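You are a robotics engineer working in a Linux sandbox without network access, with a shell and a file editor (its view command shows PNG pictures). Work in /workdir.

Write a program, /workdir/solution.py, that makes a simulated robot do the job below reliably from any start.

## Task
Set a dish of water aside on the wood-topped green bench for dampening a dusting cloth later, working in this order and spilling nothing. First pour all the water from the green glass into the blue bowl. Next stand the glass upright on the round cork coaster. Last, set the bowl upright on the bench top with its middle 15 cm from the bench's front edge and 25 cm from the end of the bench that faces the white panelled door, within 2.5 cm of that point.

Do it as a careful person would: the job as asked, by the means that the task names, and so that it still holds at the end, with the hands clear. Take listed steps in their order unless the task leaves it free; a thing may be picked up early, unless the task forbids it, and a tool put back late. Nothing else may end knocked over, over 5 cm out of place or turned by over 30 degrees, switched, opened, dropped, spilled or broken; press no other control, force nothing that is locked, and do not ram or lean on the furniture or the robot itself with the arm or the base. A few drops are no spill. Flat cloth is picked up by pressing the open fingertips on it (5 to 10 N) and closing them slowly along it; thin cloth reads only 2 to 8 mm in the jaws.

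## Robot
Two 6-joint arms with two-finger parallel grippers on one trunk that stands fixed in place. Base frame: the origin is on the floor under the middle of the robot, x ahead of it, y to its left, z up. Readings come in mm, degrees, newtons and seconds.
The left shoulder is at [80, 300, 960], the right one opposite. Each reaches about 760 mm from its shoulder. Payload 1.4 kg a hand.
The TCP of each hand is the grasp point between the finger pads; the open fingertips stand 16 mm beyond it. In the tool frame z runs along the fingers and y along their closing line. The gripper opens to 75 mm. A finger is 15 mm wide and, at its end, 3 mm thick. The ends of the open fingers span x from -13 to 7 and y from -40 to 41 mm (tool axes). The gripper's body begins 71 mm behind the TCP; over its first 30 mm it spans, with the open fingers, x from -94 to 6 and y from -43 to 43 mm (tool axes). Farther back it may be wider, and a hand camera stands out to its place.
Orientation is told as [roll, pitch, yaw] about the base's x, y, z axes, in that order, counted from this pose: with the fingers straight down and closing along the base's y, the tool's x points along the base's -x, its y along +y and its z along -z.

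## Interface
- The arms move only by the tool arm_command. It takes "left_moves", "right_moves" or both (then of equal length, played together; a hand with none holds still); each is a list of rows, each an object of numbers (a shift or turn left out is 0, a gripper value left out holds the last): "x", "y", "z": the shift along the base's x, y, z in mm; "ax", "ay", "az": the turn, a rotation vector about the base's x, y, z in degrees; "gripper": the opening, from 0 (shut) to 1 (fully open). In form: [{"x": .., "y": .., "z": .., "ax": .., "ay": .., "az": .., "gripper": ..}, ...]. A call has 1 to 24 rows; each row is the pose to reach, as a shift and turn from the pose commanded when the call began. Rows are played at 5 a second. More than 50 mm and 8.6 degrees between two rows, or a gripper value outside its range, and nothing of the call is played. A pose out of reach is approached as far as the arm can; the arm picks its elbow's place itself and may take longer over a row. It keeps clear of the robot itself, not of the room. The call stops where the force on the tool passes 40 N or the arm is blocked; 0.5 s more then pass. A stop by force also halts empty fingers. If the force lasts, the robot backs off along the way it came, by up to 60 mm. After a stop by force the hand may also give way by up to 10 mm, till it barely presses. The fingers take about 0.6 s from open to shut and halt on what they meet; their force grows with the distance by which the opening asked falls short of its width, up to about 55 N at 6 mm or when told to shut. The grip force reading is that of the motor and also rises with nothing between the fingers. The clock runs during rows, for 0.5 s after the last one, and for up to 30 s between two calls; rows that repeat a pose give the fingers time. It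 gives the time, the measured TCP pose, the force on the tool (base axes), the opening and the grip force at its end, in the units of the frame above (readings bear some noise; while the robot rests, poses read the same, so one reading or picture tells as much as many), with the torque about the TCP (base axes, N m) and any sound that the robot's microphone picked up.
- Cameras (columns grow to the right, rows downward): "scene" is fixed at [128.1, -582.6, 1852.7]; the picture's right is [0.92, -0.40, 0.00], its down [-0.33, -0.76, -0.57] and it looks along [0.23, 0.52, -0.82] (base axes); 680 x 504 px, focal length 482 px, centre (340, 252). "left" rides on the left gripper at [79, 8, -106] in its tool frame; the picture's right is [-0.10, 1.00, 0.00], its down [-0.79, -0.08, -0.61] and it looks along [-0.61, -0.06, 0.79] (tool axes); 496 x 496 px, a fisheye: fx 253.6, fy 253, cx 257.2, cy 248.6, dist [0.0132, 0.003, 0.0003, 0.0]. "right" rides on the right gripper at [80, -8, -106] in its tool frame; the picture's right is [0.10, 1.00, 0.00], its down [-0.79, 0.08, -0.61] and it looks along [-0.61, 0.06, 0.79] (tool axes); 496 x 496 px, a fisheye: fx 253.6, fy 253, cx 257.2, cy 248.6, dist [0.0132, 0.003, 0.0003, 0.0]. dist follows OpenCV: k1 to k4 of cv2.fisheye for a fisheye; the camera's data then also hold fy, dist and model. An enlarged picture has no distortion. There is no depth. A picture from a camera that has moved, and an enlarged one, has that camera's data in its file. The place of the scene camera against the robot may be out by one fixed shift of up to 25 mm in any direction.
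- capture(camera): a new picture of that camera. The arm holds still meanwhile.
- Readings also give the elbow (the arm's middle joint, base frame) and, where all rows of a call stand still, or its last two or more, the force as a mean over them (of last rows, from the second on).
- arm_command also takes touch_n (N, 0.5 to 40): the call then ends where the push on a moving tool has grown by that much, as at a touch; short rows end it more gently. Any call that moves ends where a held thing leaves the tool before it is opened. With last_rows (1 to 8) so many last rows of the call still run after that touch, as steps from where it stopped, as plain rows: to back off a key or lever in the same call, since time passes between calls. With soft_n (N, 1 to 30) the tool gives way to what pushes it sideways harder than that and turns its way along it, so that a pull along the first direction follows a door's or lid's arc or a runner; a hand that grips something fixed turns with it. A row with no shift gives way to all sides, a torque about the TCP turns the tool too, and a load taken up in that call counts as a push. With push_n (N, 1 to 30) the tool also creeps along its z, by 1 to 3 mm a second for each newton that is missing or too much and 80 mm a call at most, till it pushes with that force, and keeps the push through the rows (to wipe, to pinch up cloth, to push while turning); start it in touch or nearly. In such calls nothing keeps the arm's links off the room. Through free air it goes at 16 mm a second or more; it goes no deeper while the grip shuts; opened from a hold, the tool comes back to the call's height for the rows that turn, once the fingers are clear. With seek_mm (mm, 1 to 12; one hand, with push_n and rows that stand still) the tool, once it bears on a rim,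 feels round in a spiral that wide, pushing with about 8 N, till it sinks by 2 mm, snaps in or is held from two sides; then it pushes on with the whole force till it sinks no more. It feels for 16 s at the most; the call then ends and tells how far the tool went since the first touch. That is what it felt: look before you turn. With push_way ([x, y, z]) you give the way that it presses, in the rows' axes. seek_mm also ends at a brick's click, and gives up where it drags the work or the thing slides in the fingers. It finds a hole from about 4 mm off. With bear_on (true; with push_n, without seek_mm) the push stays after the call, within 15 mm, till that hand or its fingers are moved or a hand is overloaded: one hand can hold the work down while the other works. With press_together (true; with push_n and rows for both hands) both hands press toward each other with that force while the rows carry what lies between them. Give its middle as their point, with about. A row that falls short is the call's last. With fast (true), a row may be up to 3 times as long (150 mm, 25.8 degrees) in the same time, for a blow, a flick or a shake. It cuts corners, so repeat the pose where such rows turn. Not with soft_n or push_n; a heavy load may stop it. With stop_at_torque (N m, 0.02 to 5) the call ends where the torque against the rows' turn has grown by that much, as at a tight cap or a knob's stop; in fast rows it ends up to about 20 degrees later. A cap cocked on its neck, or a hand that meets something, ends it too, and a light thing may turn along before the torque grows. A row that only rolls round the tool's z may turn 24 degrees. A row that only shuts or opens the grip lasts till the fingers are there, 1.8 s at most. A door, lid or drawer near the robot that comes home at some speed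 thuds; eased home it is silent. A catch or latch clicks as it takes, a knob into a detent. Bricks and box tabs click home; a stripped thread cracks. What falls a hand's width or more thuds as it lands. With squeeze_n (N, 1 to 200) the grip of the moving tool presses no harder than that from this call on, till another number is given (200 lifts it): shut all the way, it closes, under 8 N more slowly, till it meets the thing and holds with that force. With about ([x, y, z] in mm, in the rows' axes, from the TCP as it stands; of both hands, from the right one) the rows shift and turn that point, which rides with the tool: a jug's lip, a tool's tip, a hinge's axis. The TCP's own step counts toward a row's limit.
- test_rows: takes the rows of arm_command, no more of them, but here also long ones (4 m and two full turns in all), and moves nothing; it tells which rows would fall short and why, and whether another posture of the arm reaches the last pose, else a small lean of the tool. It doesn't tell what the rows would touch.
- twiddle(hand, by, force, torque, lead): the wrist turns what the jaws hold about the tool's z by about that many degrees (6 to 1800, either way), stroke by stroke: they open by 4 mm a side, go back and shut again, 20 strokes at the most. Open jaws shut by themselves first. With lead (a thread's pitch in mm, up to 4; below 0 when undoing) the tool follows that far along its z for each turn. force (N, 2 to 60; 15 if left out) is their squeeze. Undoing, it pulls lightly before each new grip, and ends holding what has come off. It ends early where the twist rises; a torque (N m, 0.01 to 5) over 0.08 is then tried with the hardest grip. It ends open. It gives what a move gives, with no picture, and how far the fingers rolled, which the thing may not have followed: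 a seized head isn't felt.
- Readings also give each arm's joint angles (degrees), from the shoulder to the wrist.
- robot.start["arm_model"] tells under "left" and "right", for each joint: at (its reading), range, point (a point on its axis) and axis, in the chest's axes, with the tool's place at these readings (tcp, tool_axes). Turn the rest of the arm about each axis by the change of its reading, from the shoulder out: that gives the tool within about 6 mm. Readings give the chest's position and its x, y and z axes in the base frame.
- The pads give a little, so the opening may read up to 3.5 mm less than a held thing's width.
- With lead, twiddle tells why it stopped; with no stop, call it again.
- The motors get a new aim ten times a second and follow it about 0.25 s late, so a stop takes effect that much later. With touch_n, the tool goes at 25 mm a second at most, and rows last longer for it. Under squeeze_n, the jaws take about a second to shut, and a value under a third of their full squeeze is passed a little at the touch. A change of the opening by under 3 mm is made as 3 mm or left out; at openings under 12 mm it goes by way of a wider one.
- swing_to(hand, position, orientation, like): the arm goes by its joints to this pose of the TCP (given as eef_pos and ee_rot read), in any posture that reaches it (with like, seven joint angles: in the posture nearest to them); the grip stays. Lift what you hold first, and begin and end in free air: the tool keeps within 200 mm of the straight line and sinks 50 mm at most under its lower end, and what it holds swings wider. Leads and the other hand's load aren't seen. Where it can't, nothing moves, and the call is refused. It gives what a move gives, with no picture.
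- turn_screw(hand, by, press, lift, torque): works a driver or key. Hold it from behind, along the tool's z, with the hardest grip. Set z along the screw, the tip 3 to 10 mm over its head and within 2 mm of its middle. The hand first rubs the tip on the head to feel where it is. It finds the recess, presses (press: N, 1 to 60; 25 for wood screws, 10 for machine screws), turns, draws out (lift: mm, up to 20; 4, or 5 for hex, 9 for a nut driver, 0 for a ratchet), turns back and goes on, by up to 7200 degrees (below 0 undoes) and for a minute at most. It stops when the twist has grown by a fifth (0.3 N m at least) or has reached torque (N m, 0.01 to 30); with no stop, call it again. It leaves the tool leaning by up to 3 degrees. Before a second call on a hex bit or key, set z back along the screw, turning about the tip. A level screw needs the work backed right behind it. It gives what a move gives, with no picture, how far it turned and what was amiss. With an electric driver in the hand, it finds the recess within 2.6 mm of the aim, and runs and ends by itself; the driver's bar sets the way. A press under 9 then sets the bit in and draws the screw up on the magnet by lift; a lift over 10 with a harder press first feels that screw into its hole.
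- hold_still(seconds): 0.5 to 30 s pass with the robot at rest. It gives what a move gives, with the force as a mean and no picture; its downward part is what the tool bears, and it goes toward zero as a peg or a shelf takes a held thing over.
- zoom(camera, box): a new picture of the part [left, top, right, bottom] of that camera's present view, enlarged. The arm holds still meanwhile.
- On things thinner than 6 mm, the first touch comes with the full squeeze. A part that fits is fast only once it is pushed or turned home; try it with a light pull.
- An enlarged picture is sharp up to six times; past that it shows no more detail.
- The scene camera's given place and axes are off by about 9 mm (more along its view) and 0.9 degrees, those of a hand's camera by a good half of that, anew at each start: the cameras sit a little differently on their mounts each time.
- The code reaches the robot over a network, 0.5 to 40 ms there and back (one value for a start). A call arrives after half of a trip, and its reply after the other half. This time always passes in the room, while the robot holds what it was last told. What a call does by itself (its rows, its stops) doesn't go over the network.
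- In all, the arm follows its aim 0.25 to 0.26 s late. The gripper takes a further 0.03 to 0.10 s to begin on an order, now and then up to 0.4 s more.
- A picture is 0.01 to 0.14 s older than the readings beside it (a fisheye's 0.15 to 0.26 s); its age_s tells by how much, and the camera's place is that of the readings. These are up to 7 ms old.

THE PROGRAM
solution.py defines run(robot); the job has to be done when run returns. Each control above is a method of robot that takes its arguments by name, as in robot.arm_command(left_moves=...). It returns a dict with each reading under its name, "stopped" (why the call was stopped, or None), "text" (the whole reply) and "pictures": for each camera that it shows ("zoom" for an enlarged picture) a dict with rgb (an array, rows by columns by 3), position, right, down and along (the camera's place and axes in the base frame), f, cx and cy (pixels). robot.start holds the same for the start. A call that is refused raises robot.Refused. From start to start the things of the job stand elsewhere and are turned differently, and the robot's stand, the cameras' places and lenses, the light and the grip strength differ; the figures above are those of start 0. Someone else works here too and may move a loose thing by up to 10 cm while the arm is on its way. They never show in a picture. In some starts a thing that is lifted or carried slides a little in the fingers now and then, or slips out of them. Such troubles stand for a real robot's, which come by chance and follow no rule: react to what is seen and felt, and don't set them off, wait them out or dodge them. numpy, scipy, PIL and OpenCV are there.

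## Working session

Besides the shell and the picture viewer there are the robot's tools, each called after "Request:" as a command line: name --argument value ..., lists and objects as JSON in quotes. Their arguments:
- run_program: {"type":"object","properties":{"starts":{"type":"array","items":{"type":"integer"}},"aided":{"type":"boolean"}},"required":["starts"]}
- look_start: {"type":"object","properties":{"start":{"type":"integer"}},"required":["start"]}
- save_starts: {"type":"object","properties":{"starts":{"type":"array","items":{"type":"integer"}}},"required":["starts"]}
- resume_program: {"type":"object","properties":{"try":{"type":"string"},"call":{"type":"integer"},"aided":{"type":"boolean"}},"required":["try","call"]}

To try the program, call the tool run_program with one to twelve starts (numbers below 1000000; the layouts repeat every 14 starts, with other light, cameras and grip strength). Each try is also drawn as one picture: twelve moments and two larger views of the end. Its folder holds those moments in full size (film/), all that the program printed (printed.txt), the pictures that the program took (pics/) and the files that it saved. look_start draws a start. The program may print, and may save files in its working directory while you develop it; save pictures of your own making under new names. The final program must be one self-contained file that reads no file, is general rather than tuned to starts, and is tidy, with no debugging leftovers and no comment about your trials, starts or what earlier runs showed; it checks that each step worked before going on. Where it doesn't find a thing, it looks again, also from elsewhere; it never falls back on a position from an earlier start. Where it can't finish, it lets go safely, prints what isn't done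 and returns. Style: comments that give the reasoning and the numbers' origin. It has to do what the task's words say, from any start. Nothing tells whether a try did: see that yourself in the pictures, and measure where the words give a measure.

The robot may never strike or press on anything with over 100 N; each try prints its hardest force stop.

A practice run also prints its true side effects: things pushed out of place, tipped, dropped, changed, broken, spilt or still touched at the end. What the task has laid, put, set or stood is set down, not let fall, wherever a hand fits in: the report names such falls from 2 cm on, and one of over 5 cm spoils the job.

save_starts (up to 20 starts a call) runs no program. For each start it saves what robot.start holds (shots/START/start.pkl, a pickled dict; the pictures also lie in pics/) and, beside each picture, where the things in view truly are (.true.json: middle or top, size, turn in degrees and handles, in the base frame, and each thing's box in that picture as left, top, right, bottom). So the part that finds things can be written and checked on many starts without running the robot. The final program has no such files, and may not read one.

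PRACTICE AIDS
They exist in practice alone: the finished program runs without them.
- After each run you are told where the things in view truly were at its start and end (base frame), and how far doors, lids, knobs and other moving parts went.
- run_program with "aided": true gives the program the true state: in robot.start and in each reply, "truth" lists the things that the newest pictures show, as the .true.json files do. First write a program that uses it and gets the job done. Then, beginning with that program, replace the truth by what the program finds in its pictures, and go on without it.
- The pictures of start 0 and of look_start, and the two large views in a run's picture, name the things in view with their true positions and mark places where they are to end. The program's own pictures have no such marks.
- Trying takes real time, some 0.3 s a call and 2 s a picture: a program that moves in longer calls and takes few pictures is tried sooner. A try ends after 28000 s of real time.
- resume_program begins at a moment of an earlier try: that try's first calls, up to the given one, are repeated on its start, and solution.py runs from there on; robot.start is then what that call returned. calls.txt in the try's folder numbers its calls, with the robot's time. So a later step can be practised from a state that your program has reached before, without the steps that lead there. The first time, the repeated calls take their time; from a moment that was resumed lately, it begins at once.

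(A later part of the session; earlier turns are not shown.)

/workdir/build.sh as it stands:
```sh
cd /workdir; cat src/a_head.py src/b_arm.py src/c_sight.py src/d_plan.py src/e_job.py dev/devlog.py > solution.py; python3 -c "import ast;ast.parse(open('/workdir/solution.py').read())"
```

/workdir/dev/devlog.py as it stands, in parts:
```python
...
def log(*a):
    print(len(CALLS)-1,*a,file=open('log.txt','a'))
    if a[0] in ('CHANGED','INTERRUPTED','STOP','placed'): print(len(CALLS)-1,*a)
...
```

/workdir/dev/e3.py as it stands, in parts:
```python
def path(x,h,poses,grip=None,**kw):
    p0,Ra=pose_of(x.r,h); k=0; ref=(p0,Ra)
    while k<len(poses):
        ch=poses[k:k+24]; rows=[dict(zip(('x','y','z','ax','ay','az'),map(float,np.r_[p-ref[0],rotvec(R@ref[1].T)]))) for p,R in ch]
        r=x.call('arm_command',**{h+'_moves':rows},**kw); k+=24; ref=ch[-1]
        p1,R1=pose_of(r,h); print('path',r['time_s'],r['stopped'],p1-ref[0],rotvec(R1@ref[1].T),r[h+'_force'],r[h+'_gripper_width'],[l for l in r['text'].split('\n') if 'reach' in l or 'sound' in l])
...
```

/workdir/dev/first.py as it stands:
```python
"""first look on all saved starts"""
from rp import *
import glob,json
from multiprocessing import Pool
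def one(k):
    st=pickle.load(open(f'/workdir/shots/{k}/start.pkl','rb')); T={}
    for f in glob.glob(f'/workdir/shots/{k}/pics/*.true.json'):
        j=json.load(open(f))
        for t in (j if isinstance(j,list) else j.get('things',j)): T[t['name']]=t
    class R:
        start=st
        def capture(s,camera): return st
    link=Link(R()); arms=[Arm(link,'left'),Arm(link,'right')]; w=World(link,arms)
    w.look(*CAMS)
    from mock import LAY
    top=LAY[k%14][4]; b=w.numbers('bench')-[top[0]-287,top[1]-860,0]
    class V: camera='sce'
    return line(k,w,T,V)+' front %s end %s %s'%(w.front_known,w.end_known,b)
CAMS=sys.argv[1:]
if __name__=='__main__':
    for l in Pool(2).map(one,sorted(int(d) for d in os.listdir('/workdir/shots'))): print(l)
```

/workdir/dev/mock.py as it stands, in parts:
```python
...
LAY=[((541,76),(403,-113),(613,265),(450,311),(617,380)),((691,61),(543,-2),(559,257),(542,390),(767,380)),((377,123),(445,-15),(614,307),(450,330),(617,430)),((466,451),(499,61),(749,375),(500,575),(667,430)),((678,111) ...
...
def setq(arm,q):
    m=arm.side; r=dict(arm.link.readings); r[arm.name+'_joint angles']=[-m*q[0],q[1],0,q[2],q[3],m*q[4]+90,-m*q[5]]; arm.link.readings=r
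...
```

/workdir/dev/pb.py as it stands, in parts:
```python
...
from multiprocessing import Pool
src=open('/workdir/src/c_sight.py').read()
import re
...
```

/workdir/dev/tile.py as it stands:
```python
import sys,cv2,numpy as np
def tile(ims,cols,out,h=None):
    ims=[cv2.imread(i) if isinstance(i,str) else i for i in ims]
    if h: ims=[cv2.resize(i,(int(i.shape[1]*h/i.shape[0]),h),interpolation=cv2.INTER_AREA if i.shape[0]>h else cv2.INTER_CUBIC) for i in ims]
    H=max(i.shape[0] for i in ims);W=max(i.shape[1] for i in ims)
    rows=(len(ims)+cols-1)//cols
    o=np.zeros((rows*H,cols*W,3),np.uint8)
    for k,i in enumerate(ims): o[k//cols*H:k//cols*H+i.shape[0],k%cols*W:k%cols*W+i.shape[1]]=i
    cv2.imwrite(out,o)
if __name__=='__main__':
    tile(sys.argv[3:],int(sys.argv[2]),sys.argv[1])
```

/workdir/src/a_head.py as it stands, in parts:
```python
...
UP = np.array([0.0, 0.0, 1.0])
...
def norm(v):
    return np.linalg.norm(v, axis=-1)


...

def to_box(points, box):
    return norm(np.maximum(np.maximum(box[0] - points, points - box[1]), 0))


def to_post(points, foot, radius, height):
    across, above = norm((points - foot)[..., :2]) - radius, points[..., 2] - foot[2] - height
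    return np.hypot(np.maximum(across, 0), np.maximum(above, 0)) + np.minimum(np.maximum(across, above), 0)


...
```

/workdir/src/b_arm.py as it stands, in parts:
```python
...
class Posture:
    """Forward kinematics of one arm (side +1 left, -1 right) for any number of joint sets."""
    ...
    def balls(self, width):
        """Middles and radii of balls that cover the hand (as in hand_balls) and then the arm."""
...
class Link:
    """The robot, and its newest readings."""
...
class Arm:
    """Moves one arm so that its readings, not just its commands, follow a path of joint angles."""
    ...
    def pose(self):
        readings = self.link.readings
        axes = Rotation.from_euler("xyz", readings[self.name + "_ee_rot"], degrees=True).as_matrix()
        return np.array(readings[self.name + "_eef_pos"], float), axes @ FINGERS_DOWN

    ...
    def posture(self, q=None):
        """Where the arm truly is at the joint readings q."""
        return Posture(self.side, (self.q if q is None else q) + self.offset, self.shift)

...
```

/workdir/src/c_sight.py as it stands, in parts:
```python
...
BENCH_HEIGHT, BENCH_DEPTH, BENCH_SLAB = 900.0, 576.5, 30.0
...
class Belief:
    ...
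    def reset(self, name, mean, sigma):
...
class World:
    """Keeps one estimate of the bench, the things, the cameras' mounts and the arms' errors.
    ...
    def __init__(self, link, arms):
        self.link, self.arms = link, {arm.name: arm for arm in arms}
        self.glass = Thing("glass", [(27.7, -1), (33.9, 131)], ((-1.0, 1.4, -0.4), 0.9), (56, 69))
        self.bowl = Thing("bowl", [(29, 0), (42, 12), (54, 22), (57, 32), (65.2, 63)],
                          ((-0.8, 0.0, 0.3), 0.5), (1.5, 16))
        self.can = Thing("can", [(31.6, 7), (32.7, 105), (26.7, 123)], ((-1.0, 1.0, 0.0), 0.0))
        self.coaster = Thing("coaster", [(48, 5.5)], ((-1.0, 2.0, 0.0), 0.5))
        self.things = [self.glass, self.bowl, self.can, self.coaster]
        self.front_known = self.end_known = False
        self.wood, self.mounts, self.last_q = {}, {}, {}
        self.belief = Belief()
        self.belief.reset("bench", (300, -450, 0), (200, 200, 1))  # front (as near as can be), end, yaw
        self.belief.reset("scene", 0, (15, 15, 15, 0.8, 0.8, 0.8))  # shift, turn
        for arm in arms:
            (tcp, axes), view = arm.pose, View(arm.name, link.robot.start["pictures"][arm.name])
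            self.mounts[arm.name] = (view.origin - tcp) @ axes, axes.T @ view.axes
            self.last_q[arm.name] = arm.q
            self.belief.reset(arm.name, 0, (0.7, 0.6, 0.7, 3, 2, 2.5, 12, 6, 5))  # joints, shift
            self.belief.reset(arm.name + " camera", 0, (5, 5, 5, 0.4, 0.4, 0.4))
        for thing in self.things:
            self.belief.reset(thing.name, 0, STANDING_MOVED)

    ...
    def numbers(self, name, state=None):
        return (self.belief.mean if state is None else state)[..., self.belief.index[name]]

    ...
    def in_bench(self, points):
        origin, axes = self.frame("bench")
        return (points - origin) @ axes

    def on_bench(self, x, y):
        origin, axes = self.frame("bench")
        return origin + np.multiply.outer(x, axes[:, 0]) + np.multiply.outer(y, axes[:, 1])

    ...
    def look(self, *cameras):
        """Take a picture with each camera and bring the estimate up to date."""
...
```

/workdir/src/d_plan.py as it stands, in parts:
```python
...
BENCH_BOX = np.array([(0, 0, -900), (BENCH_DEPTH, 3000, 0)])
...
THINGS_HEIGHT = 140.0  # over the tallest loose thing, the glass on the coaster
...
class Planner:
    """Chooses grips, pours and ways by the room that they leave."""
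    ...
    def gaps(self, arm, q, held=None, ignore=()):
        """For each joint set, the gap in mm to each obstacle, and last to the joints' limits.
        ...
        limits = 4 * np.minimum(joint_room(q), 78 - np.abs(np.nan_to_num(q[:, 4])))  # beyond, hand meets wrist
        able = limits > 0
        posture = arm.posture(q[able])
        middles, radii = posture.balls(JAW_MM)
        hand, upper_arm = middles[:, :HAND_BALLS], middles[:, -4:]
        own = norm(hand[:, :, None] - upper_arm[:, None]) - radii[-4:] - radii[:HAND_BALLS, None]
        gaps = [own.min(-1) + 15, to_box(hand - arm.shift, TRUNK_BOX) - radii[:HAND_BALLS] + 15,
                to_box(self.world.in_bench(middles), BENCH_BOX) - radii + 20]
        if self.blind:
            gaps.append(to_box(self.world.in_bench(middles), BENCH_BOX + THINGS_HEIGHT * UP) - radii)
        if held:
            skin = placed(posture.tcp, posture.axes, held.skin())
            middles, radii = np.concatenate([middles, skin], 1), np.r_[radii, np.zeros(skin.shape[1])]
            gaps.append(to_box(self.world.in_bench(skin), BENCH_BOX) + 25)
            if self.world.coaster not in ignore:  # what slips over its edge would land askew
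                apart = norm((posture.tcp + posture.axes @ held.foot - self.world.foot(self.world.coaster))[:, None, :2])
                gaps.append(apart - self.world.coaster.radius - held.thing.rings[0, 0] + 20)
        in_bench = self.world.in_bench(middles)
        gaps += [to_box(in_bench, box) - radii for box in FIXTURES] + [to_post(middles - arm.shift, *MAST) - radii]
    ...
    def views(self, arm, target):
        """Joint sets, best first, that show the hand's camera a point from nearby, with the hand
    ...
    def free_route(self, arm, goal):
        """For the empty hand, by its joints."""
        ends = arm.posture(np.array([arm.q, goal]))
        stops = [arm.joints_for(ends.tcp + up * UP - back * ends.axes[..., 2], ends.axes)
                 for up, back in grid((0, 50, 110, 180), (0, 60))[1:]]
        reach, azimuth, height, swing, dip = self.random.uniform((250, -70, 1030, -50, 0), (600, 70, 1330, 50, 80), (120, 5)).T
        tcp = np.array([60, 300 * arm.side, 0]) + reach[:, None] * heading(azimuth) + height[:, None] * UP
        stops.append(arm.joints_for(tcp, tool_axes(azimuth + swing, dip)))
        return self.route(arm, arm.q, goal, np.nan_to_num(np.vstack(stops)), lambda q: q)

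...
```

View /workdir/runs/023_start109/film.png

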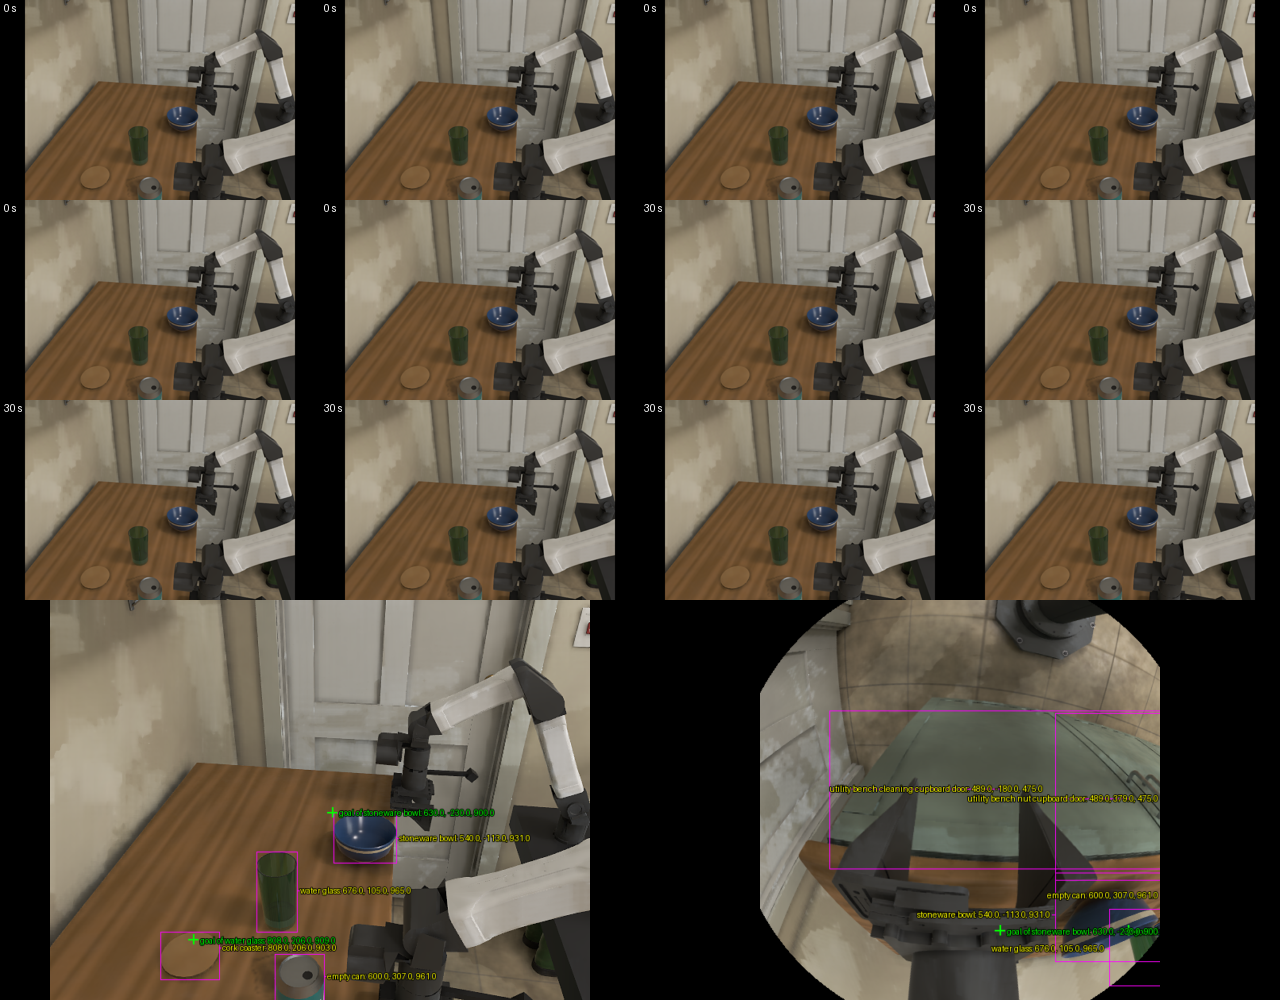

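```bash
cd /workdir/dev; export OMP_NUM_THREADS=1; cat mock.py; cat m2.py; cat > s109.py <<'EOF'
from rp import *
st=pickle.load(open('/workdir/runs/023_start109/log.pkl','rb'))
class R:
    start=st[0][2]
    def capture(s,camera): return st[1][2]
link=Link(R()); arms=[Arm(link,'left'),Arm(link,'right')]; w=World(link,arms); w.look('scene'); p=Planner(w)
print(w.front_known)
for a in arms:
    print(a.pose[0],a.q,p.gaps(a,a.q))
    v=p.views(a,w.on_bench(200,500)); print(len(v), p.gaps(a,v[:2]))
EOF
python3 s109.py
python3 - <<'EOF'
import pickle,os,numpy as np
for k in sorted(int(d) for d in os.listdir('/workdir/shots'))[:34]:
    st=pickle.load(open(f'/workdir/shots/{k}/start.pkl','rb'))
    print(k,k%14,st['left_eef_pos'],st['right_eef_pos'],np.round(st['pictures']['scene']['position']))
EOF
```

```text
import pickle,sys,time
for f in ('a_head','b_arm','c_sight','d_plan'): exec(open(f'/workdir/src/{f}.py').read())
np.set_printoptions(precision=1,suppress=True,linewidth=200)
LAY=[((541,76),(403,-113),(613,265),(450,311),(617,380)),((691,61),(543,-2),(559,257),(542,390),(767,380)),((377,123),(445,-15),(614,307),(450,330),(617,430)),((466,451),(499,61),(749,375),(500,575),(667,430)),((678,111),(576,-154),(814,300),(600,340),(767,280)),((441,124),(448,-25),(596,338),(377,390),(617,380)),((443,70),(474,-108),(579,219),(388,390),(617,380)),((439,242),(446,-119),(611,170),(450,444),(617,380)),((501,396),(480,46),(626,533),(450,560),(617,480)),((510,307),(454,151),(698,429),(500,568),(667,480)),((430,264),(496,111),(726,269),(500,493),(667,430)),((676,105),(540,-113),(808,206),(600,307),(767,380)),((512,271),(613,-19),(784,256),(600,485),(767,380)),((388,299),(483,55),(630,332),(450,530),(617,380))]
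START=pickle.load(open('/workdir/shots/0/start.pkl','rb'))
class Fake:
    start=START
def setq(arm,q):
    m=arm.side; r=dict(arm.link.readings); r[arm.name+'_joint angles']=[-m*q[0],q[1],0,q[2],q[3],m*q[4]+90,-m*q[5]]; arm.link.readings=r
def cam_q(side,cam,yaw,dip,roll=0):
    R=tool_axes(yaw,dip)@about(2,roll); return joints_for(side,np.array(cam)-R@[79,8*side,-106],R)
def put(w,t,p):
    t.known=True; t.holder=None; t.rest=np.eye(3); w.belief.reset(t.name,[p[0],p[1],p[2] if len(p)>2 else 900,0,0],STANDING_FOUND)
def make(k,shift=(0,0,0)):
    link=Link(Fake); arms=[Arm(link,'left'),Arm(link,'right')]; w=World(link,arms); L=LAY[k]
    w.belief.reset('bench',(L[4][0]-290,L[4][1]-860,0),(1,1,1))
    for t,p in zip((w.glass,w.bowl,w.coaster,w.can),L): put(w,t,p)
    for a in arms: a.shift=np.array(shift,float); w.belief.mean[w.belief.index[a.name][6:]]=shift
    setq(arms[0],cam_q(1,(215,290,1215),-22,50)); setq(arms[1],cam_q(-1,(215,-300,1215),8,50))
    return w,arms,Planner(w)
if __name__=='__main__':
    for k in range(14):
        w,(l,r),p=make(k,(float(sys.argv[1]),0,0)); t=time.time(); print('L',k)
        for g in side_grips(l,w.glass):
            a=p.stands(g,w.foot(w.glass)); b=p.pours(g); C=w.ground(w.foot(w.coaster)); 
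            for off in (0,6,12,18):
                c=p.stands(g,C-off*heading(azimuth_of(C-[60,300,0])))
                if c: break
            f=lambda a:'%4.0f %4.0f %3.0f'%(a[0][0],a[0][1],np.degrees(np.arcsin(-a[0][2][0]))) if a else '-'*13
            print('  dip %2.0f pick %s | pour %s | place %s off %d'%(g.dip,f(a),np.array(b[0]).round() if b else None,f(c),off))
from mock import *
for k in range(14):
    w,(l,r),p=make(k); t=time.time(); out=''
    for a,y in ((l,800),(r,100),(l,450),(r,450)):
        q=p.views(a,w.on_bench(200,y))[0]; legs=p.free_route(a,q); setq(a,q); P=a.posture(); out+=' %s %.0f/%.0f %d'%(P.tcp.round(),azimuth_of(P.axes[:,2]),np.degrees(np.arcsin(-P.axes[2,2])),len(legs or []))
    p.blind=False
    print(k,out,[round(p.pours(g)[0][0]) if p.pours(g) else None for g in side_grips(l,w.glass)])
False
[397.6 299.5 885.1] [-0.3 26.7 93.3 59.8  0.4  0.2] [[135.3 195.5   5.  -34.  146.1 172.4 293.2 377.4 330.5 226.4 453.6 112.8]]
116 [[165.8 343.9 191.6  36.5 391.4 381.1 466.6 490.2 324.7 215.5 238.1  36.4]
 [190.1 272.2 198.5  38.5 414.  410.8 484.6 493.7 387.1 203.1 252.1 151.4]]
[ 396.8 -302.7  884. ] [-0.2 26.8 93.4 59.8 -0.4 -0.2] [[135.1 194.9   5.  -34.7 745.8 771.2 813.4 978.6 330.5 226.6 453.6 112.8]]
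116 [[198.1 275.4 204.3  44.3 487.8 493.2 554.9 693.4 390.2 183.4 165.7 137.1]
 [218.6 258.1 199.9  39.9 516.1 524.3 600.2 722.3 406.7 197.8 200.9 196.8]]
0 0 [305.6, 297.9, 1032.9] [237.6, -462.2, 1034.3] [ 128. -583. 1853.]
1 1 [397.9, 300.6, 884.8] [396.3, -300.7, 884.3] [ 229. -657. 2036.]
2 2 [306.2, 299.9, 1032.8] [236.8, -463.6, 1034.8] [ 213. -707. 1786.]
3 3 [256.1, 590.1, 885.9] [306.2, -300.3, 884.5] [ 667.  956. 1628.]
4 4 [398.6, 301.1, 885.8] [397.9, -298.2, 884.6] [ 155.  621. 1626.]
5 5 [306.1, 298.3, 1033.1] [237.5, -461.7, 1034.5] [ -38. -758. 2098.]
6 6 [308.7, 299.4, 1033.1] [237.1, -462.5, 1034.7] [ 457. -807. 1657.]
7 7 [306.4, 298.5, 1033.4] [236.7, -462.6, 1034.5] [ 624.  526. 1714.]
8 8 [199.9, 525.0, 1030.0] [240.8, -466.0, 1034.9] [ 468.  982. 1623.]
9 9 [304.9, 298.2, 883.9] [305.2, -300.4, 884.1] [ 400.  942. 2086.]
10 10 [292.0, 377.7, 884.8] [307.0, -302.4, 884.2] [ 594.  810. 1544.]
11 11 [398.6, 300.9, 885.8] [397.0, -298.7, 884.0] [ 145.  574. 1598.]
12 12 [307.2, 302.5, 885.8] [397.4, -297.6, 884.4] [ 624.  725. 1642.]
13 13 [238.3, 461.4, 1034.2] [238.5, -463.0, 1034.9] [  13.  446. 1846.]
14 0 [305.5, 299.9, 1032.8] [237.8, -461.8, 1034.2] [ 563.  906. 1963.]
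15 1 [397.9, 302.8, 883.7] [396.4, -300.6, 884.3] [ 758.  417. 1786.]
16 2 [306.0, 299.5, 1033.1] [237.0, -463.6, 1034.7] [  98.  486. 1848.]
17 3 [259.3, 591.4, 887.2] [306.4, -297.7, 884.7] [ -21.  924. 2035.]
18 4 [398.7, 299.4, 885.1] [398.3, -299.6, 884.2] [ 271.  471. 1830.]
19 5 [306.2, 302.2, 1033.0] [237.4, -461.7, 1034.4] [  -8. -751. 2118.]
100 2 [305.7, 299.7, 1033.0] [236.9, -463.7, 1034.7] [  43. -551. 1850.]
101 3 [257.8, 592.4, 887.0] [306.3, -301.8, 884.4] [ 572.  810. 1824.]
102 4 [399.4, 300.9, 886.2] [398.2, -298.9, 884.3] [ 242. -464. 1796.]
103 5 [306.2, 298.2, 1033.1] [236.2, -463.4, 1034.8] [  10.  530. 1776.]
104 6 [308.4, 300.3, 1033.1] [238.3, -460.9, 1034.2] [ 596. -695. 1758.]
105 7 [306.5, 302.4, 1033.3] [236.7, -463.0, 1034.6] [ 567. -738. 1667.]
106 8 [199.1, 525.2, 1029.5] [240.8, -466.2, 1034.9] [ -13.  738. 1774.]
107 9 [305.5, 297.7, 884.2] [305.0, -301.7, 884.0] [ 522.  697. 1840.]
108 10 [292.6, 378.0, 885.1] [306.9, -302.4, 884.2] [  -9.  440. 1732.]
109 11 [397.6, 299.5, 885.1] [396.8, -302.7, 884.0] [ 485.  739. 1558.]
110 12 [307.2, 302.7, 885.6] [397.4, -297.4, 884.4] [ 426.  559. 1805.]
111 13 [238.5, 461.1, 1034.3] [237.9, -463.8, 1035.1] [ 331.  649. 1801.]
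112 0 [305.6, 301.8, 1032.9] [238.0, -462.1, 1034.1] [ 159. -593. 1857.]
113 1 [397.8, 300.9, 882.8] [396.6, -300.6, 884.4] [ 592.  679. 1582.]
```

```bash
cd /workdir; python3 - <<'EOF'
import re
p='src/a_head.py'; s=open(p).read()
s=s.replace('''def to_box(points, box):
    return norm(np.maximum(np.maximum(box[0] - points, points - box[1]), 0))
''','''def to_box(points, box):
    """Distances to a box given by its low and high corner, negative inside."""
    beyond = np.maximum(box[0] - points, points - box[1])
    return norm(np.maximum(beyond, 0)) + np.minimum(beyond.max(-1), 0)
''')
s=s.replace('''def to_post(points, foot, radius, height):
''','''def to_post(points, foot, radius, height):
    """The same for an upright cylinder."""
''')
open(p,'w').write(s)
p='src/c_sight.py'; s=open(p).read()
s=s.replace('''        self.belief.reset("bench", (300, -450, 0), (200, 200, 1))  # front (as near as can be), end, yaw
''','''        # Till it is seen, the bench is taken to be as near as can be: just beyond hands that hang below its top.
        fingertips = np.array([arm.pose[0] for arm in arms])
        front = np.max(fingertips[fingertips[:, 2] < BENCH_HEIGHT, 0] + 40, initial=300)
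        self.belief.reset("bench", (front, -450, 0), (200, 200, 1))  # front, end, yaw
''')
open(p,'w').write(s)
EOF
cd dev; export OMP_NUM_THREADS=1; cat >> s109.py <<'EOF'
for a,y in ((arms[0],900),(arms[1],100)):
    for q in p.views(a,w.on_bench(200,y))[:2]:
        legs=p.free_route(a,q); print(a.name,legs and [a.posture(l).tcp[::3].round() for l in legs])
EOF
python3 s109.py; python3 first.py scene | grep -c "front True"; python3 first.py scene | grep "front False"
```

```text
False
[397.6 299.5 885.1] [-0.3 26.7 93.3 59.8  0.4  0.2] [[135.3 195.5  19.7 -65.7 197.8 234.2 401.2 379.2 468.1 226.4 453.6 112.8]]
104 [[209.8 364.3 195.7  35.7 407.9 399.6 480.3 554.7 392.9 219.3 280.8  88.4]
 [207.4 342.8 205.8  45.8 426.3 420.1 498.4 565.3 420.6 216.4 266.2 117.4]]
[ 396.8 -302.7  884. ] [-0.2 26.8 93.4 59.8 -0.4 -0.2] [[135.1 194.9  18.8 -65.4 758.6 788.5 866.7 979.1 468.1 226.6 453.6 112.8]]
86 [[227.5 359.2 199.9  39.9 516.1 524.3 600.2 722.3 406.7 214.  209.9  88.4]
 [247.6 308.3 195.   36.6 502.5 511.8 602.4 703.2 453.4 200.  187.  192.7]]
left [array([[ 398.,  300.,  885.],
       [ 403.,  320.,  903.],
       [ 406.,  340.,  922.],
       [ 406.,  361.,  942.],
       [ 403.,  381.,  962.],
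       [ 397.,  401.,  982.],
       [ 388.,  420., 1003.],
       [ 376.,  438., 1024.],
       [ 362.,  453., 1044.]]), array([[ 357.,  458., 1051.],
       [ 385.,  458., 1071.],
       [ 415.,  458., 1086.],
       [ 445.,  456., 1097.],
       [ 474.,  453., 1104.],
       [ 502.,  448., 1106.],
       [ 528.,  442., 1103.],
       [ 552.,  434., 1095.]])]
left [array([[ 398.,  300.,  885.],
       [ 403.,  314.,  905.],
       [ 405.,  328.,  926.],
       [ 404.,  342.,  948.],
       [ 400.,  356.,  970.],
       [ 394.,  369.,  992.],
       [ 384.,  381., 1013.],
       [ 372.,  391., 1034.],
       [ 357.,  400., 1053.]]), array([[ 357.,  400., 1053.],
       [ 381.,  405., 1076.],
       [ 407.,  410., 1095.],
       [ 434.,  416., 1108.],
       [ 462.,  422., 1115.],
       [ 489.,  427., 1117.],
       [ 514.,  432., 1113.],
       [ 537.,  435., 1103.]])]
right [array([[ 397., -302.,  884.],
       [ 396., -316.,  910.],
       [ 392., -330.,  936.],
       [ 386., -343.,  960.],
       [ 377., -356.,  984.],
       [ 367., -368., 1006.],
       [ 354., -379., 1028.],
       [ 339., -389., 1048.],
       [ 323., -398., 1066.]]), array([[ 323., -398., 1066.],
       [ 353., -394., 1073.],
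       [ 383., -387., 1079.],
       [ 413., -379., 1084.],
       [ 443., -368., 1087.],
       [ 472., -355., 1089.],
       [ 501., -341., 1089.],
       [ 529., -324., 1088.]])]
right [array([[ 397., -302.,  884.],
       [ 399., -317.,  909.],
       [ 399., -332.,  934.],
       [ 396., -347.,  958.],
       [ 391., -361.,  983.],
       [ 384., -375., 1007.],
       [ 374., -387., 1030.],
       [ 362., -399., 1053.]]), array([[ 353., -406., 1068.],
       [ 383., -402., 1073.],
       [ 413., -397., 1077.],
       [ 443., -390., 1081.],
       [ 473., -383., 1084.],
       [ 502., -375., 1088.],
       [ 530., -366., 1091.]])]
59
109 sce gla? bow? can? coa? front False end False [-42.4  30.    0. ]
```

```bash
cd /workdir; python3 - <<'EOF'
p='src/d_plan.py'; s=open(p).read()
s=s.replace('''        if self.blind:
            gaps.append(to_box(self.world.in_bench(middles), BENCH_BOX + THINGS_HEIGHT * UP) - radii)
''','''        if self.blind:  # ball by ball, so that a hand that starts among the things only draws out of them
            gaps += np.hsplit(to_box(self.world.in_bench(middles), BENCH_BOX + THINGS_HEIGHT * UP) - radii, len(radii))
''')
s=s.replace('''        reach, azimuth, height, swing, dip = self.random.uniform(''','''        stops.append(arm.q + np.outer([10, 20, 30], [0, -1, 1, 0, 0, 0]))  # drawn in toward the shoulder
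        reach, azimuth, height, swing, dip = self.random.uniform(''')
open(p,'w').write(s)
EOF
cd dev; export OMP_NUM_THREADS=1; cat > fr.py <<'EOF'
"""first routes on saved starts, with true clearance"""
from rp import *
from multiprocessing import Pool
from mock import LAY,setq
def one(k):
    st=pickle.load(open(f'/workdir/shots/{k}/start.pkl','rb'))
    class R:
        start=st
        def capture(s,camera): return st
    link=Link(R()); arms=[Arm(link,'left'),Arm(link,'right')]; w=World(link,arms); w.look('scene'); p=Planner(w); L=LAY[k%14]
    out='%d L%d %s'%(k,k%14,''.join(t.name[0] if t.known else '?' for t in w.things)); t0=time.time()
    for a,y in ((arms[1],350),(arms[0],800)):
        for n,q in enumerate(p.views(a,w.on_bench(200,y))[:4]):
            legs=p.free_route(a,q)
            if legs: break
        if not legs: out+=' NONE'; continue
        m,r=Posture(a.side,np.vstack(legs)).balls(75)
        g=np.min([(to_post(m,np.r_[P,900.],t.radius,t.height)-r).min(1) for t,P in zip((w.glass,w.bowl,w.coaster,w.can),L)],0)
        out+=' | try %d legs %d gap %.0f -> %.0f'%(n,len(legs),g[0],g.min()); setq(a,q)
    return out+' %.1fs'%(time.time()-t0)
if __name__=='__main__':
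    for l in Pool(2).map(one,sorted((int(d) for d in os.listdir('/workdir/shots')),key=lambda k:k%14)): print(l)
EOF
python3 fr.py
```

```text
112 L0 gbcc | try 0 legs 2 gap 258 -> 210 NONE 5.5s
14 L0 gbcc | try 0 legs 1 gap 258 -> 196 NONE 4.5s
126 L0 gbc? | try 0 legs 1 gap 258 -> 191 | try 0 legs 2 gap 62 -> 62 0.2s
0 L0 gbc? | try 0 legs 1 gap 258 -> 198 | try 0 legs 2 gap 60 -> 60 0.2s
113 L1 gb?c | try 0 legs 2 gap 173 -> 173 | try 0 legs 2 gap 24 -> 21 0.3s
15 L1 gb?c | try 0 legs 2 gap 174 -> 174 | try 0 legs 3 gap 24 -> 22 0.4s
127 L1 gb?c | try 0 legs 2 gap 174 -> 174 | try 0 legs 3 gap 25 -> 25 0.4s
1 L1 gb?c | try 0 legs 2 gap 174 -> 174 | try 0 legs 3 gap 25 -> 25 0.3s
2 L2 gbcc | try 0 legs 1 gap 357 -> 265 | try 0 legs 2 gap 57 -> 57 1.0s
128 L2 gbcc | try 0 legs 1 gap 356 -> 276 NONE 5.7s
100 L2 gbcc | try 0 legs 1 gap 357 -> 287 NONE 4.1s
16 L2 ?bcc | try 0 legs 2 gap 357 -> 296 | try 0 legs 2 gap 57 -> 57 0.2s
114 L2 gb?c | try 0 legs 2 gap 356 -> 297 | try 0 legs 2 gap 57 -> 57 0.4s
3 L3 gbcc NONE | try 0 legs 3 gap 98 -> 54 5.4s
17 L3 gbcc | try 0 legs 3 gap 245 -> 245 | try 0 legs 2 gap 97 -> 97 1.4s
115 L3 gb?c NONE | try 0 legs 3 gap 98 -> 95 4.9s
129 L3 gb?c NONE | try 0 legs 3 gap 97 -> 68 5.4s
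101 L3 gb?c NONE | try 0 legs 3 gap 98 -> 68 7.0s
102 L4 gbcc | try 0 legs 2 gap 54 -> 54 | try 0 legs 2 gap 34 -> 34 0.4s
130 L4 gbc? | try 0 legs 2 gap 55 -> 55 | try 0 legs 2 gap 35 -> 35 0.2s
116 L4 gbcc | try 0 legs 2 gap 53 -> 53 | try 0 legs 2 gap 35 -> 35 0.2s
18 L4 gbcc | try 0 legs 2 gap 54 -> 54 | try 0 legs 2 gap 35 -> 35 0.2s
4 L4 gbcc | try 0 legs 2 gap 53 -> 53 | try 0 legs 2 gap 34 -> 34 0.1s
131 L5 gbcc | try 0 legs 1 gap 347 -> 273 NONE 4.1s
5 L5 gb?c | try 0 legs 1 gap 347 -> 280 | try 0 legs 2 gap 32 -> 27 0.4s
19 L5 gb?c | try 0 legs 1 gap 347 -> 278 | try 0 legs 2 gap 31 -> 27 0.2s
117 L5 gb?c | try 0 legs 1 gap 347 -> 278 NONE 4.6s
103 L5 ?b?c | try 0 legs 1 gap 348 -> 286 | try 0 legs 1 gap 32 -> 32 0.1s
132 L6 gb?c | try 0 legs 1 gap 286 -> 242 NONE 5.3s
6 L6 gbcc | try 0 legs 1 gap 286 -> 242 | try 0 legs 2 gap 35 -> 34 0.8s
104 L6 gbcc | try 0 legs 1 gap 286 -> 242 NONE 3.6s
118 L6 gb?? | try 0 legs 1 gap 286 -> 243 | try 0 legs 2 gap 35 -> 34 0.1s
119 L7 gb?c | try 0 legs 2 gap 266 -> 236 | try 0 legs 2 gap 43 -> 43 0.7s
105 L7 gbcc | try 0 legs 2 gap 267 -> 228 NONE 3.8s
7 L7 gb?c | try 0 legs 1 gap 267 -> 243 | try 0 legs 2 gap 44 -> 44 0.5s
133 L7 gb?c | try 0 legs 2 gap 266 -> 266 NONE 4.1s
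134 L8 gb?? | try 0 legs 1 gap 423 -> 308 | try 0 legs 2 gap 135 -> 47 0.1s
106 L8 gbcc | try 0 legs 1 gap 423 -> 281 | try 0 legs 2 gap 135 -> 48 0.1s
8 L8 gbcc | try 0 legs 1 gap 423 -> 278 | try 0 legs 2 gap 135 -> 95 0.2s
120 L8 gb?c | try 0 legs 2 gap 423 -> 284 | try 0 legs 2 gap 135 -> 132 0.1s
9 L9 gbcc NONE NONE 9.6s
121 L9 gbcc | try 0 legs 3 gap 325 -> 260 | try 0 legs 3 gap 25 -> 25 2.3s
107 L9 ?b?c | try 0 legs 3 gap 325 -> 253 | try 0 legs 3 gap 25 -> 25 2.1s
135 L9 gbcc NONE NONE 8.9s
108 L10 gbcc | try 0 legs 3 gap 296 -> 262 | try 0 legs 3 gap 34 -> 34 1.5s
136 L10 gbcc | try 0 legs 2 gap 294 -> 294 | try 0 legs 2 gap 33 -> 33 1.3s
122 L10 gb?c | try 0 legs 3 gap 294 -> 262 | try 0 legs 3 gap 34 -> 34 1.4s
10 L10 gb?c NONE NONE 8.2s
137 L11 gbcc | try 0 legs 2 gap 68 -> 68 | try 0 legs 2 gap 28 -> 28 0.4s
11 L11 gbcc | try 0 legs 2 gap 66 -> 66 | try 0 legs 2 gap 28 -> 28 0.2s
109 L11 ???? | try 0 legs 3 gap 69 -> 69 | try 0 legs 2 gap 28 -> 28 0.4s
123 L11 gbcc | try 0 legs 2 gap 68 -> 68 | try 0 legs 3 gap 27 -> 27 0.3s
138 L12 ?b?c | try 0 legs 2 gap 185 -> 185 | try 0 legs 3 gap 31 -> 31 0.3s
110 L12 gb?c | try 0 legs 2 gap 182 -> 182 | try 0 legs 2 gap 31 -> 31 0.1s
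124 L12 gb?c | try 0 legs 2 gap 182 -> 182 | try 0 legs 3 gap 30 -> 30 0.2s
12 L12 gb?c | try 0 legs 2 gap 182 -> 163 | try 0 legs 2 gap 31 -> 30 0.2s
13 L13 ?b?c | try 0 legs 2 gap 431 -> 313 | try 0 legs 2 gap 97 -> 97 0.2s
125 L13 ?b?c | try 0 legs 2 gap 431 -> 286 | try 0 legs 1 gap 97 -> 97 0.1s
139 L13 gbcc | try 0 legs 2 gap 430 -> 292 | try 0 legs 2 gap 33 -> 33 0.6s
111 L13 gb?c | try 0 legs 2 gap 431 -> 294 | try 0 legs 1 gap 97 -> 83 0.1s
```

```bash
cd /workdir; python3 - <<'EOF'
p='src/d_plan.py'; s=open(p).read()
s=s.replace('''        if self.blind:  # ball by ball, so that a hand that starts among the things only draws out of them
            gaps += np.hsplit(to_box(self.world.in_bench(middles), BENCH_BOX + THINGS_HEIGHT * UP) - radii, len(radii))
''','''        if self.blind:
            gaps.append(to_box(self.world.in_bench(middles), BENCH_BOX + THINGS_HEIGHT * UP) - radii)
''')
open(p,'w').write(s)
EOF
cd dev; export OMP_NUM_THREADS=1; python3 fr.py
```

```text
112 L0 gbcc | try 0 legs 2 gap 258 -> 257 NONE 3.2s
14 L0 gbcc | try 0 legs 1 gap 258 -> 196 | try 0 legs 2 gap 61 -> 61 0.1s
126 L0 gbc? | try 0 legs 1 gap 258 -> 191 | try 0 legs 2 gap 62 -> 62 0.1s
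0 L0 gbc? | try 0 legs 1 gap 258 -> 198 | try 0 legs 2 gap 60 -> 60 0.1s
113 L1 gb?c | try 0 legs 1 gap 173 -> 172 | try 0 legs 2 gap 24 -> 24 0.1s
15 L1 gb?c | try 0 legs 1 gap 174 -> 171 | try 0 legs 2 gap 24 -> 24 0.2s
127 L1 gb?c | try 0 legs 1 gap 174 -> 174 | try 0 legs 2 gap 25 -> 11 0.1s
1 L1 gb?c | try 0 legs 1 gap 174 -> 165 | try 0 legs 2 gap 25 -> 11 0.1s
2 L2 gbcc | try 0 legs 1 gap 357 -> 265 | try 0 legs 2 gap 57 -> 57 0.1s
128 L2 gbcc | try 0 legs 1 gap 356 -> 276 | try 0 legs 2 gap 57 -> 57 0.1s
100 L2 gbcc | try 0 legs 1 gap 357 -> 287 NONE 3.0s
16 L2 ?bcc | try 0 legs 2 gap 357 -> 296 | try 0 legs 1 gap 57 -> 57 0.1s
114 L2 gb?c | try 0 legs 2 gap 356 -> 297 | try 0 legs 2 gap 57 -> 57 0.1s
3 L3 gbcc | try 1 legs 2 gap 248 -> 248 | try 0 legs 2 gap 98 -> 52 1.1s
17 L3 gbcc | try 0 legs 2 gap 245 -> 239 | try 0 legs 2 gap 97 -> 70 0.8s
115 L3 gb?c | try 1 legs 2 gap 247 -> 247 | try 0 legs 2 gap 98 -> 43 1.2s
129 L3 gb?c | try 1 legs 2 gap 245 -> 245 | try 0 legs 2 gap 97 -> 67 1.2s
101 L3 gb?c | try 1 legs 2 gap 249 -> 249 | try 0 legs 2 gap 98 -> 68 1.2s
102 L4 gbcc | try 0 legs 1 gap 54 -> 54 | try 0 legs 2 gap 34 -> 34 0.1s
130 L4 gbc? | try 0 legs 2 gap 55 -> 55 | try 0 legs 2 gap 35 -> 35 0.1s
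116 L4 gbcc | try 0 legs 1 gap 53 -> 53 | try 0 legs 2 gap 35 -> 35 0.1s
18 L4 gbcc | try 0 legs 2 gap 54 -> 54 | try 0 legs 2 gap 35 -> 35 0.1s
4 L4 gbcc | try 0 legs 1 gap 53 -> 53 | try 0 legs 1 gap 34 -> 34 0.1s
131 L5 gbcc | try 0 legs 1 gap 347 -> 273 | try 0 legs 2 gap 32 -> 32 0.1s
5 L5 gb?c | try 0 legs 1 gap 347 -> 280 | try 0 legs 2 gap 32 -> 29 0.1s
19 L5 gb?c | try 0 legs 1 gap 347 -> 278 | try 0 legs 2 gap 31 -> 28 0.1s
117 L5 gb?c | try 0 legs 1 gap 347 -> 278 | try 0 legs 2 gap 32 -> 32 0.1s
103 L5 ?b?c | try 0 legs 1 gap 348 -> 286 | try 0 legs 1 gap 32 -> 32 0.1s
132 L6 gb?c | try 0 legs 2 gap 286 -> 286 NONE 3.1s
6 L6 gbcc | try 0 legs 1 gap 286 -> 242 | try 0 legs 2 gap 35 -> 34 0.1s
104 L6 gbcc | try 0 legs 1 gap 286 -> 242 | try 0 legs 2 gap 35 -> 34 0.2s
118 L6 gb?? | try 0 legs 1 gap 286 -> 243 | try 0 legs 2 gap 35 -> 35 0.1s
119 L7 gb?c | try 0 legs 2 gap 266 -> 236 | try 0 legs 2 gap 43 -> 43 0.2s
105 L7 gbcc | try 0 legs 2 gap 267 -> 228 | try 0 legs 2 gap 43 -> 43 0.4s
7 L7 gb?c | try 0 legs 1 gap 267 -> 243 | try 0 legs 2 gap 44 -> 44 0.1s
133 L7 gb?c | try 0 legs 2 gap 266 -> 266 | try 0 legs 2 gap 44 -> 44 0.1s
134 L8 gb?? | try 0 legs 1 gap 423 -> 308 | try 0 legs 2 gap 135 -> 47 0.1s
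106 L8 gbcc | try 0 legs 1 gap 423 -> 281 | try 0 legs 2 gap 135 -> 48 0.1s
8 L8 gbcc | try 0 legs 1 gap 423 -> 278 | try 0 legs 2 gap 135 -> 95 0.1s
120 L8 gb?c | try 0 legs 2 gap 423 -> 284 | try 0 legs 2 gap 135 -> 132 0.1s
9 L9 gbcc | try 1 legs 2 gap 324 -> 273 | try 0 legs 2 gap 25 -> 25 1.5s
121 L9 gbcc | try 0 legs 2 gap 325 -> 277 | try 0 legs 2 gap 25 -> 25 0.1s
107 L9 ?b?c | try 0 legs 3 gap 325 -> 253 | try 0 legs 3 gap 25 -> 25 1.5s
135 L9 gbcc | try 1 legs 2 gap 325 -> 300 | try 0 legs 1 gap 25 -> 25 1.3s
108 L10 gbcc | try 0 legs 2 gap 296 -> 294 | try 0 legs 2 gap 34 -> 34 0.5s
136 L10 gbcc | try 0 legs 2 gap 294 -> 294 | try 0 legs 2 gap 33 -> 33 0.9s
122 L10 gb?c | try 0 legs 2 gap 294 -> 254 | try 0 legs 2 gap 34 -> 29 0.1s
10 L10 gb?c | try 1 legs 2 gap 296 -> 286 | try 0 legs 2 gap 34 -> 34 1.5s
137 L11 gbcc | try 0 legs 1 gap 68 -> 56 | try 0 legs 2 gap 28 -> 28 0.1s
11 L11 gbcc | try 0 legs 1 gap 66 -> 50 | try 0 legs 1 gap 28 -> 28 0.1s
109 L11 ???? | try 0 legs 2 gap 69 -> 51 | try 0 legs 2 gap 28 -> 28 0.1s
123 L11 gbcc | try 0 legs 1 gap 68 -> 57 | try 0 legs 2 gap 27 -> 27 0.1s
138 L12 ?b?c | try 0 legs 1 gap 185 -> 175 | try 0 legs 3 gap 31 -> 31 0.2s
110 L12 gb?c | try 0 legs 2 gap 182 -> 163 | try 0 legs 1 gap 31 -> 31 0.1s
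124 L12 gb?c | try 0 legs 2 gap 182 -> 163 | try 0 legs 2 gap 30 -> 30 0.1s
12 L12 gb?c | try 0 legs 1 gap 182 -> 171 | try 0 legs 2 gap 31 -> 30 0.1s
13 L13 ?b?c | try 0 legs 2 gap 431 -> 313 | try 0 legs 2 gap 97 -> 97 0.2s
125 L13 ?b?c | try 0 legs 2 gap 431 -> 286 | try 0 legs 1 gap 97 -> 97 0.1s
139 L13 gbcc | try 0 legs 2 gap 430 -> 292 | try 0 legs 2 gap 33 -> 33 0.5s
111 L13 gb?c | try 0 legs 2 gap 431 -> 294 | try 0 legs 1 gap 97 -> 83 0.1s
```

```bash
cd /workdir/dev; export OMP_NUM_THREADS=1; cat > fr2.py <<'EOF'
from rp import *
from mock import LAY,setq
for k in (112,100,132):
    st=pickle.load(open(f'/workdir/shots/{k}/start.pkl','rb'))
    class R:
        start=st
        def capture(s,camera): return st
    link=Link(R()); arms=[Arm(link,'left'),Arm(link,'right')]; w=World(link,arms); w.look('scene'); p=Planner(w)
    a=arms[1]; q=p.views(a,w.on_bench(200,350))[0]; legs=p.free_route(a,q); setq(a,q)
    a=arms[0]; print(k,a.q,p.gaps(a,a.q),w.numbers('bench'))
    for q in p.views(a,w.on_bench(200,800))[:2]:
        print(' goal',q,a.posture(q).tcp,p.gaps(a,q)); path=np.linspace(a.q,q,10); print(p.gaps(a,path)[:,[0,3,-2,-1]].T)
EOF
python3 fr2.py
```

```text
112 [ 0.1  4.9 87.4 87.7  0.4  0.3] [[ 71.3 214.3 135.6 -12.7 234.8 220.9 367.4 390.6 428.4 226.6 179.9 308.8  55.3 249.3 414.7   1.2]] [ 316.3 -449.9    0.7]
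 goal [ 4.7 20.  57.6 71.   3.2 -5.2] [ 482.5  340.1 1091.2] [[148.8 320.6 196.8  36.8 202.6 168.9 256.4 370.6 335.3 228.  191.6 372.   62.9 204.7 423.2  67.9]]
[[ 71.3  79.1  87.2  95.5 104.  112.7 121.6 130.6 139.6 148.8]
 [-12.7 -20.4 -15.7 -10.3  -4.1   2.7  10.2  18.4  27.3  36.8]
 [414.7 414.5 414.6 415.  415.6 416.6 417.8 419.4 421.2 423.2]
 [  1.2   8.6  16.   23.4  30.8  38.2  45.6  53.   60.5  67.9]]
 goal [ 5.2  6.2 77.6 58.3  1.2 -1.6] [ 456.9  338.5 1091.9] [[165.3 289.4 198.3  38.3 206.2 176.1 286.5 372.1 373.9 228.2 195.  364.6  55.7 215.  418.4 118.9]]
[[ 71.3  80.   89.4  99.4 109.7 120.5 131.4 142.6 153.9 165.3]
 [-12.7 -22.8 -19.9 -15.5  -9.9  -2.9   5.5  15.2  26.1  38.3]
 [414.7 415.  415.4 415.8 416.2 416.6 417.1 417.5 418.  418.4]
 [  1.2  14.3  27.3  40.4  53.5  66.6  79.6  92.7 105.8 118.9]]
100 [-0.4  4.8 87.4 87.6  0.4  0.2] [[ 71.5 214.6 135.9 -14.7 250.6 239.6 380.7 414.1 427.  226.4  84.9 216.7  49.8 252.5 441.    1.6]] [ 308.  -427.8    0.2]
 goal [ 7.8 20.2 57.5 70.9  1.6 -2.6] [ 481.   360.4 1091.1] [[149.1 319.6 196.7  36.7 202.7 169.2 256.8 370.9 334.9 229.  196.  292.9  63.  203.2 453.2  68.3]]
[[ 71.5  79.4  87.6  95.9 104.5 113.2 122.1 131.  140.1 149.1]
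 [-14.7 -20.  -15.2  -9.7  -3.6   3.2  10.7  18.7  27.4  36.7]
 [441.  443.5 443.4 443.7 444.4 445.4 446.8 448.6 450.7 453.2]
 [  1.6   9.   16.4  23.8  31.2  38.6  46.   53.4  60.9  68.3]]
 goal [ 8.7  6.4 77.4 58.3 -0.9  1.2] [ 455.4  358.8 1091.8] [[166.2 288.4 198.1  38.1 206.5 176.5 287.  372.6 373.5 229.3 179.8 287.6  55.8 213.7 450.7 118.9]]
[[ 71.5  80.3  89.8  99.9 110.3 121.1 132.2 143.4 154.8 166.2]
 [-14.7 -22.3 -19.3 -14.9  -9.2  -2.3   5.9  15.4  26.2  38.1]
 [441.  444.6 445.3 446.  446.7 447.4 448.2 449.  449.8 450.7]
 [  1.6  14.6  27.7  40.7  53.7  66.8  79.8  92.8 105.9 118.9]]
132 [ 0.3  4.8 87.3 87.   0.3  0.3] [[ 73.  217.2 135.9 -12.2 222.5 205.  356.4 368.8 431.4 226.6 148.1 308.9 230.2 418.3   4. ]] [ 303.8 -470.8   -0.5]
 goal [  7.7 -25.1 114.5  35.7  -8.4   5.9] [ 382.4  323.8 1088.1] [[147.1 207.  196.5  36.5 220.5 202.1 374.7 360.2 485.2 187.6 184.7 345.5 241.4 430.1 209.1]]
[[ 73.   83.5  95.8 102.2 110.  119.3 128.2 133.5 139.9 147.1]
 [-12.2 -22.8 -23.6 -20.6 -15.6  -8.6   0.2  10.7  22.9  36.5]
 [418.3 419.8 421.5 423.3 425.3 427.4 427.9 428.5 429.2 430.1]
 [  4.   26.8  49.6  72.4  95.1 117.9 140.7 163.5 186.3 209.1]]
 goal [ 10.6 -13.9  96.6  50.5 -13.3  12.2] [ 395.6  333.  1112.4] [[164.2 252.4 210.2  59.9 227.4 196.5 344.6 360.6 455.8 195.9 200.4 361.2 258.  436.8 149.9]]
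[[ 73.   81.8  91.8 102.7 112.9 121.5 131.2 141.6 152.6 164.2]
 [-12.2 -21.8 -18.  -12.4  -4.8   4.6  15.9  28.9  43.6  59.9]
 [418.3 420.9 423.5 425.8 428.1 430.1 432.1 433.8 435.4 436.8]
 [  4.   20.2  36.4  52.6  68.9  85.1 101.3 117.5 133.7 149.9]]
```

```bash
cd /workdir; python3 - <<'EOF'
p='src/d_plan.py'; s=open(p).read()
s=s.replace('''        stops.append(arm.q + np.outer([10, 20, 30], [0, -1, 1, 0, 0, 0]))  # drawn in toward the shoulder
''','''        stops.append(arm.q + self.random.normal((0, -15, 5, -5, 0, 0), 10, (60, 6)))  # drawn in toward the shoulder
''')
open(p,'w').write(s)
EOF
cd dev; export OMP_NUM_THREADS=1; python3 fr.py > ../tmp/fr.txt; grep -c NONE ../tmp/fr.txt;  grep -E "try [123]|NONE" ../tmp/fr.txt; grep -E " L(1|5|6) " ../tmp/fr.txt
```

```text
0
113 L1 gb?c | try 0 legs 1 gap 173 -> 172 | try 0 legs 2 gap 24 -> 24 0.1s
15 L1 gb?c | try 0 legs 1 gap 174 -> 171 | try 0 legs 2 gap 24 -> 18 0.1s
127 L1 gb?c | try 0 legs 1 gap 174 -> 174 | try 0 legs 2 gap 25 -> 25 0.2s
1 L1 gb?c | try 0 legs 1 gap 174 -> 165 | try 0 legs 2 gap 25 -> 25 0.2s
131 L5 gbcc | try 0 legs 1 gap 347 -> 273 | try 0 legs 2 gap 32 -> 32 0.1s
5 L5 gb?c | try 0 legs 1 gap 347 -> 280 | try 0 legs 2 gap 32 -> 32 0.1s
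19 L5 gb?c | try 0 legs 1 gap 347 -> 278 | try 0 legs 2 gap 31 -> 30 0.1s
117 L5 gb?c | try 0 legs 1 gap 347 -> 278 | try 0 legs 2 gap 32 -> 32 0.1s
103 L5 ?b?c | try 0 legs 1 gap 348 -> 286 | try 0 legs 1 gap 32 -> 32 0.1s
132 L6 gb?c | try 0 legs 2 gap 286 -> 261 | try 0 legs 2 gap 34 -> 34 0.1s
6 L6 gbcc | try 0 legs 1 gap 286 -> 242 | try 0 legs 2 gap 35 -> 35 0.1s
104 L6 gbcc | try 0 legs 1 gap 286 -> 242 | try 0 legs 2 gap 35 -> 35 0.1s
118 L6 gb?? | try 0 legs 1 gap 286 -> 243 | try 0 legs 2 gap 35 -> 35 0.1s
```

```bash
cd /workdir/dev; cat > ev.py <<'EOF'
"""true moves of things that are not held"""
import pickle,sys,numpy as np,os
for run in sys.argv[1:]:
    f=f'/workdir/runs/{run}/log.pkl'
    if not os.path.exists(f): continue
    L=pickle.load(open(f,'rb')); last={}; out=[]
    for k,(n,kw,r) in enumerate(L):
        if 'left_eef_pos' in r: R=r
        held={'water glass':R['left_gripper_width']<72,'stoneware bowl':R['right_gripper_width']<72}
        for name,h in held.items():
            if h: last.pop(name,None)
        for t in r.get('truth') or []:
            if 'centre' not in t or held.get(t['name']) or t['name']=='pecan': continue
            c=np.array(t['centre'])
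            if t['name'] in last and np.linalg.norm(c-last[t['name']])>1.5: out.append('%d %s %s'%(k,t['name'],(c-last[t['name']]).round()))
            last[t['name']]=c
    print(run,out)
EOF
python3 ev.py $(ls ../runs | grep -E "^(008|009|020|023)")
```

```text
008_start0 []
009_start1 []
009_start3 []
009_start4 []
009_start8 []
020_start1 []
020_start10 []
020_start11 []
020_start12 []
020_start13 []
020_start2 []
020_start5 []
020_start6 []
020_start7 []
020_start9 []
023_start1 []
023_start10 []
023_start109 []
023_start11 []
023_start200 []
023_start201 []
023_start202 []
023_start203 []
023_start204 []
023_start205 []
023_start206 []
023_start207 []
```

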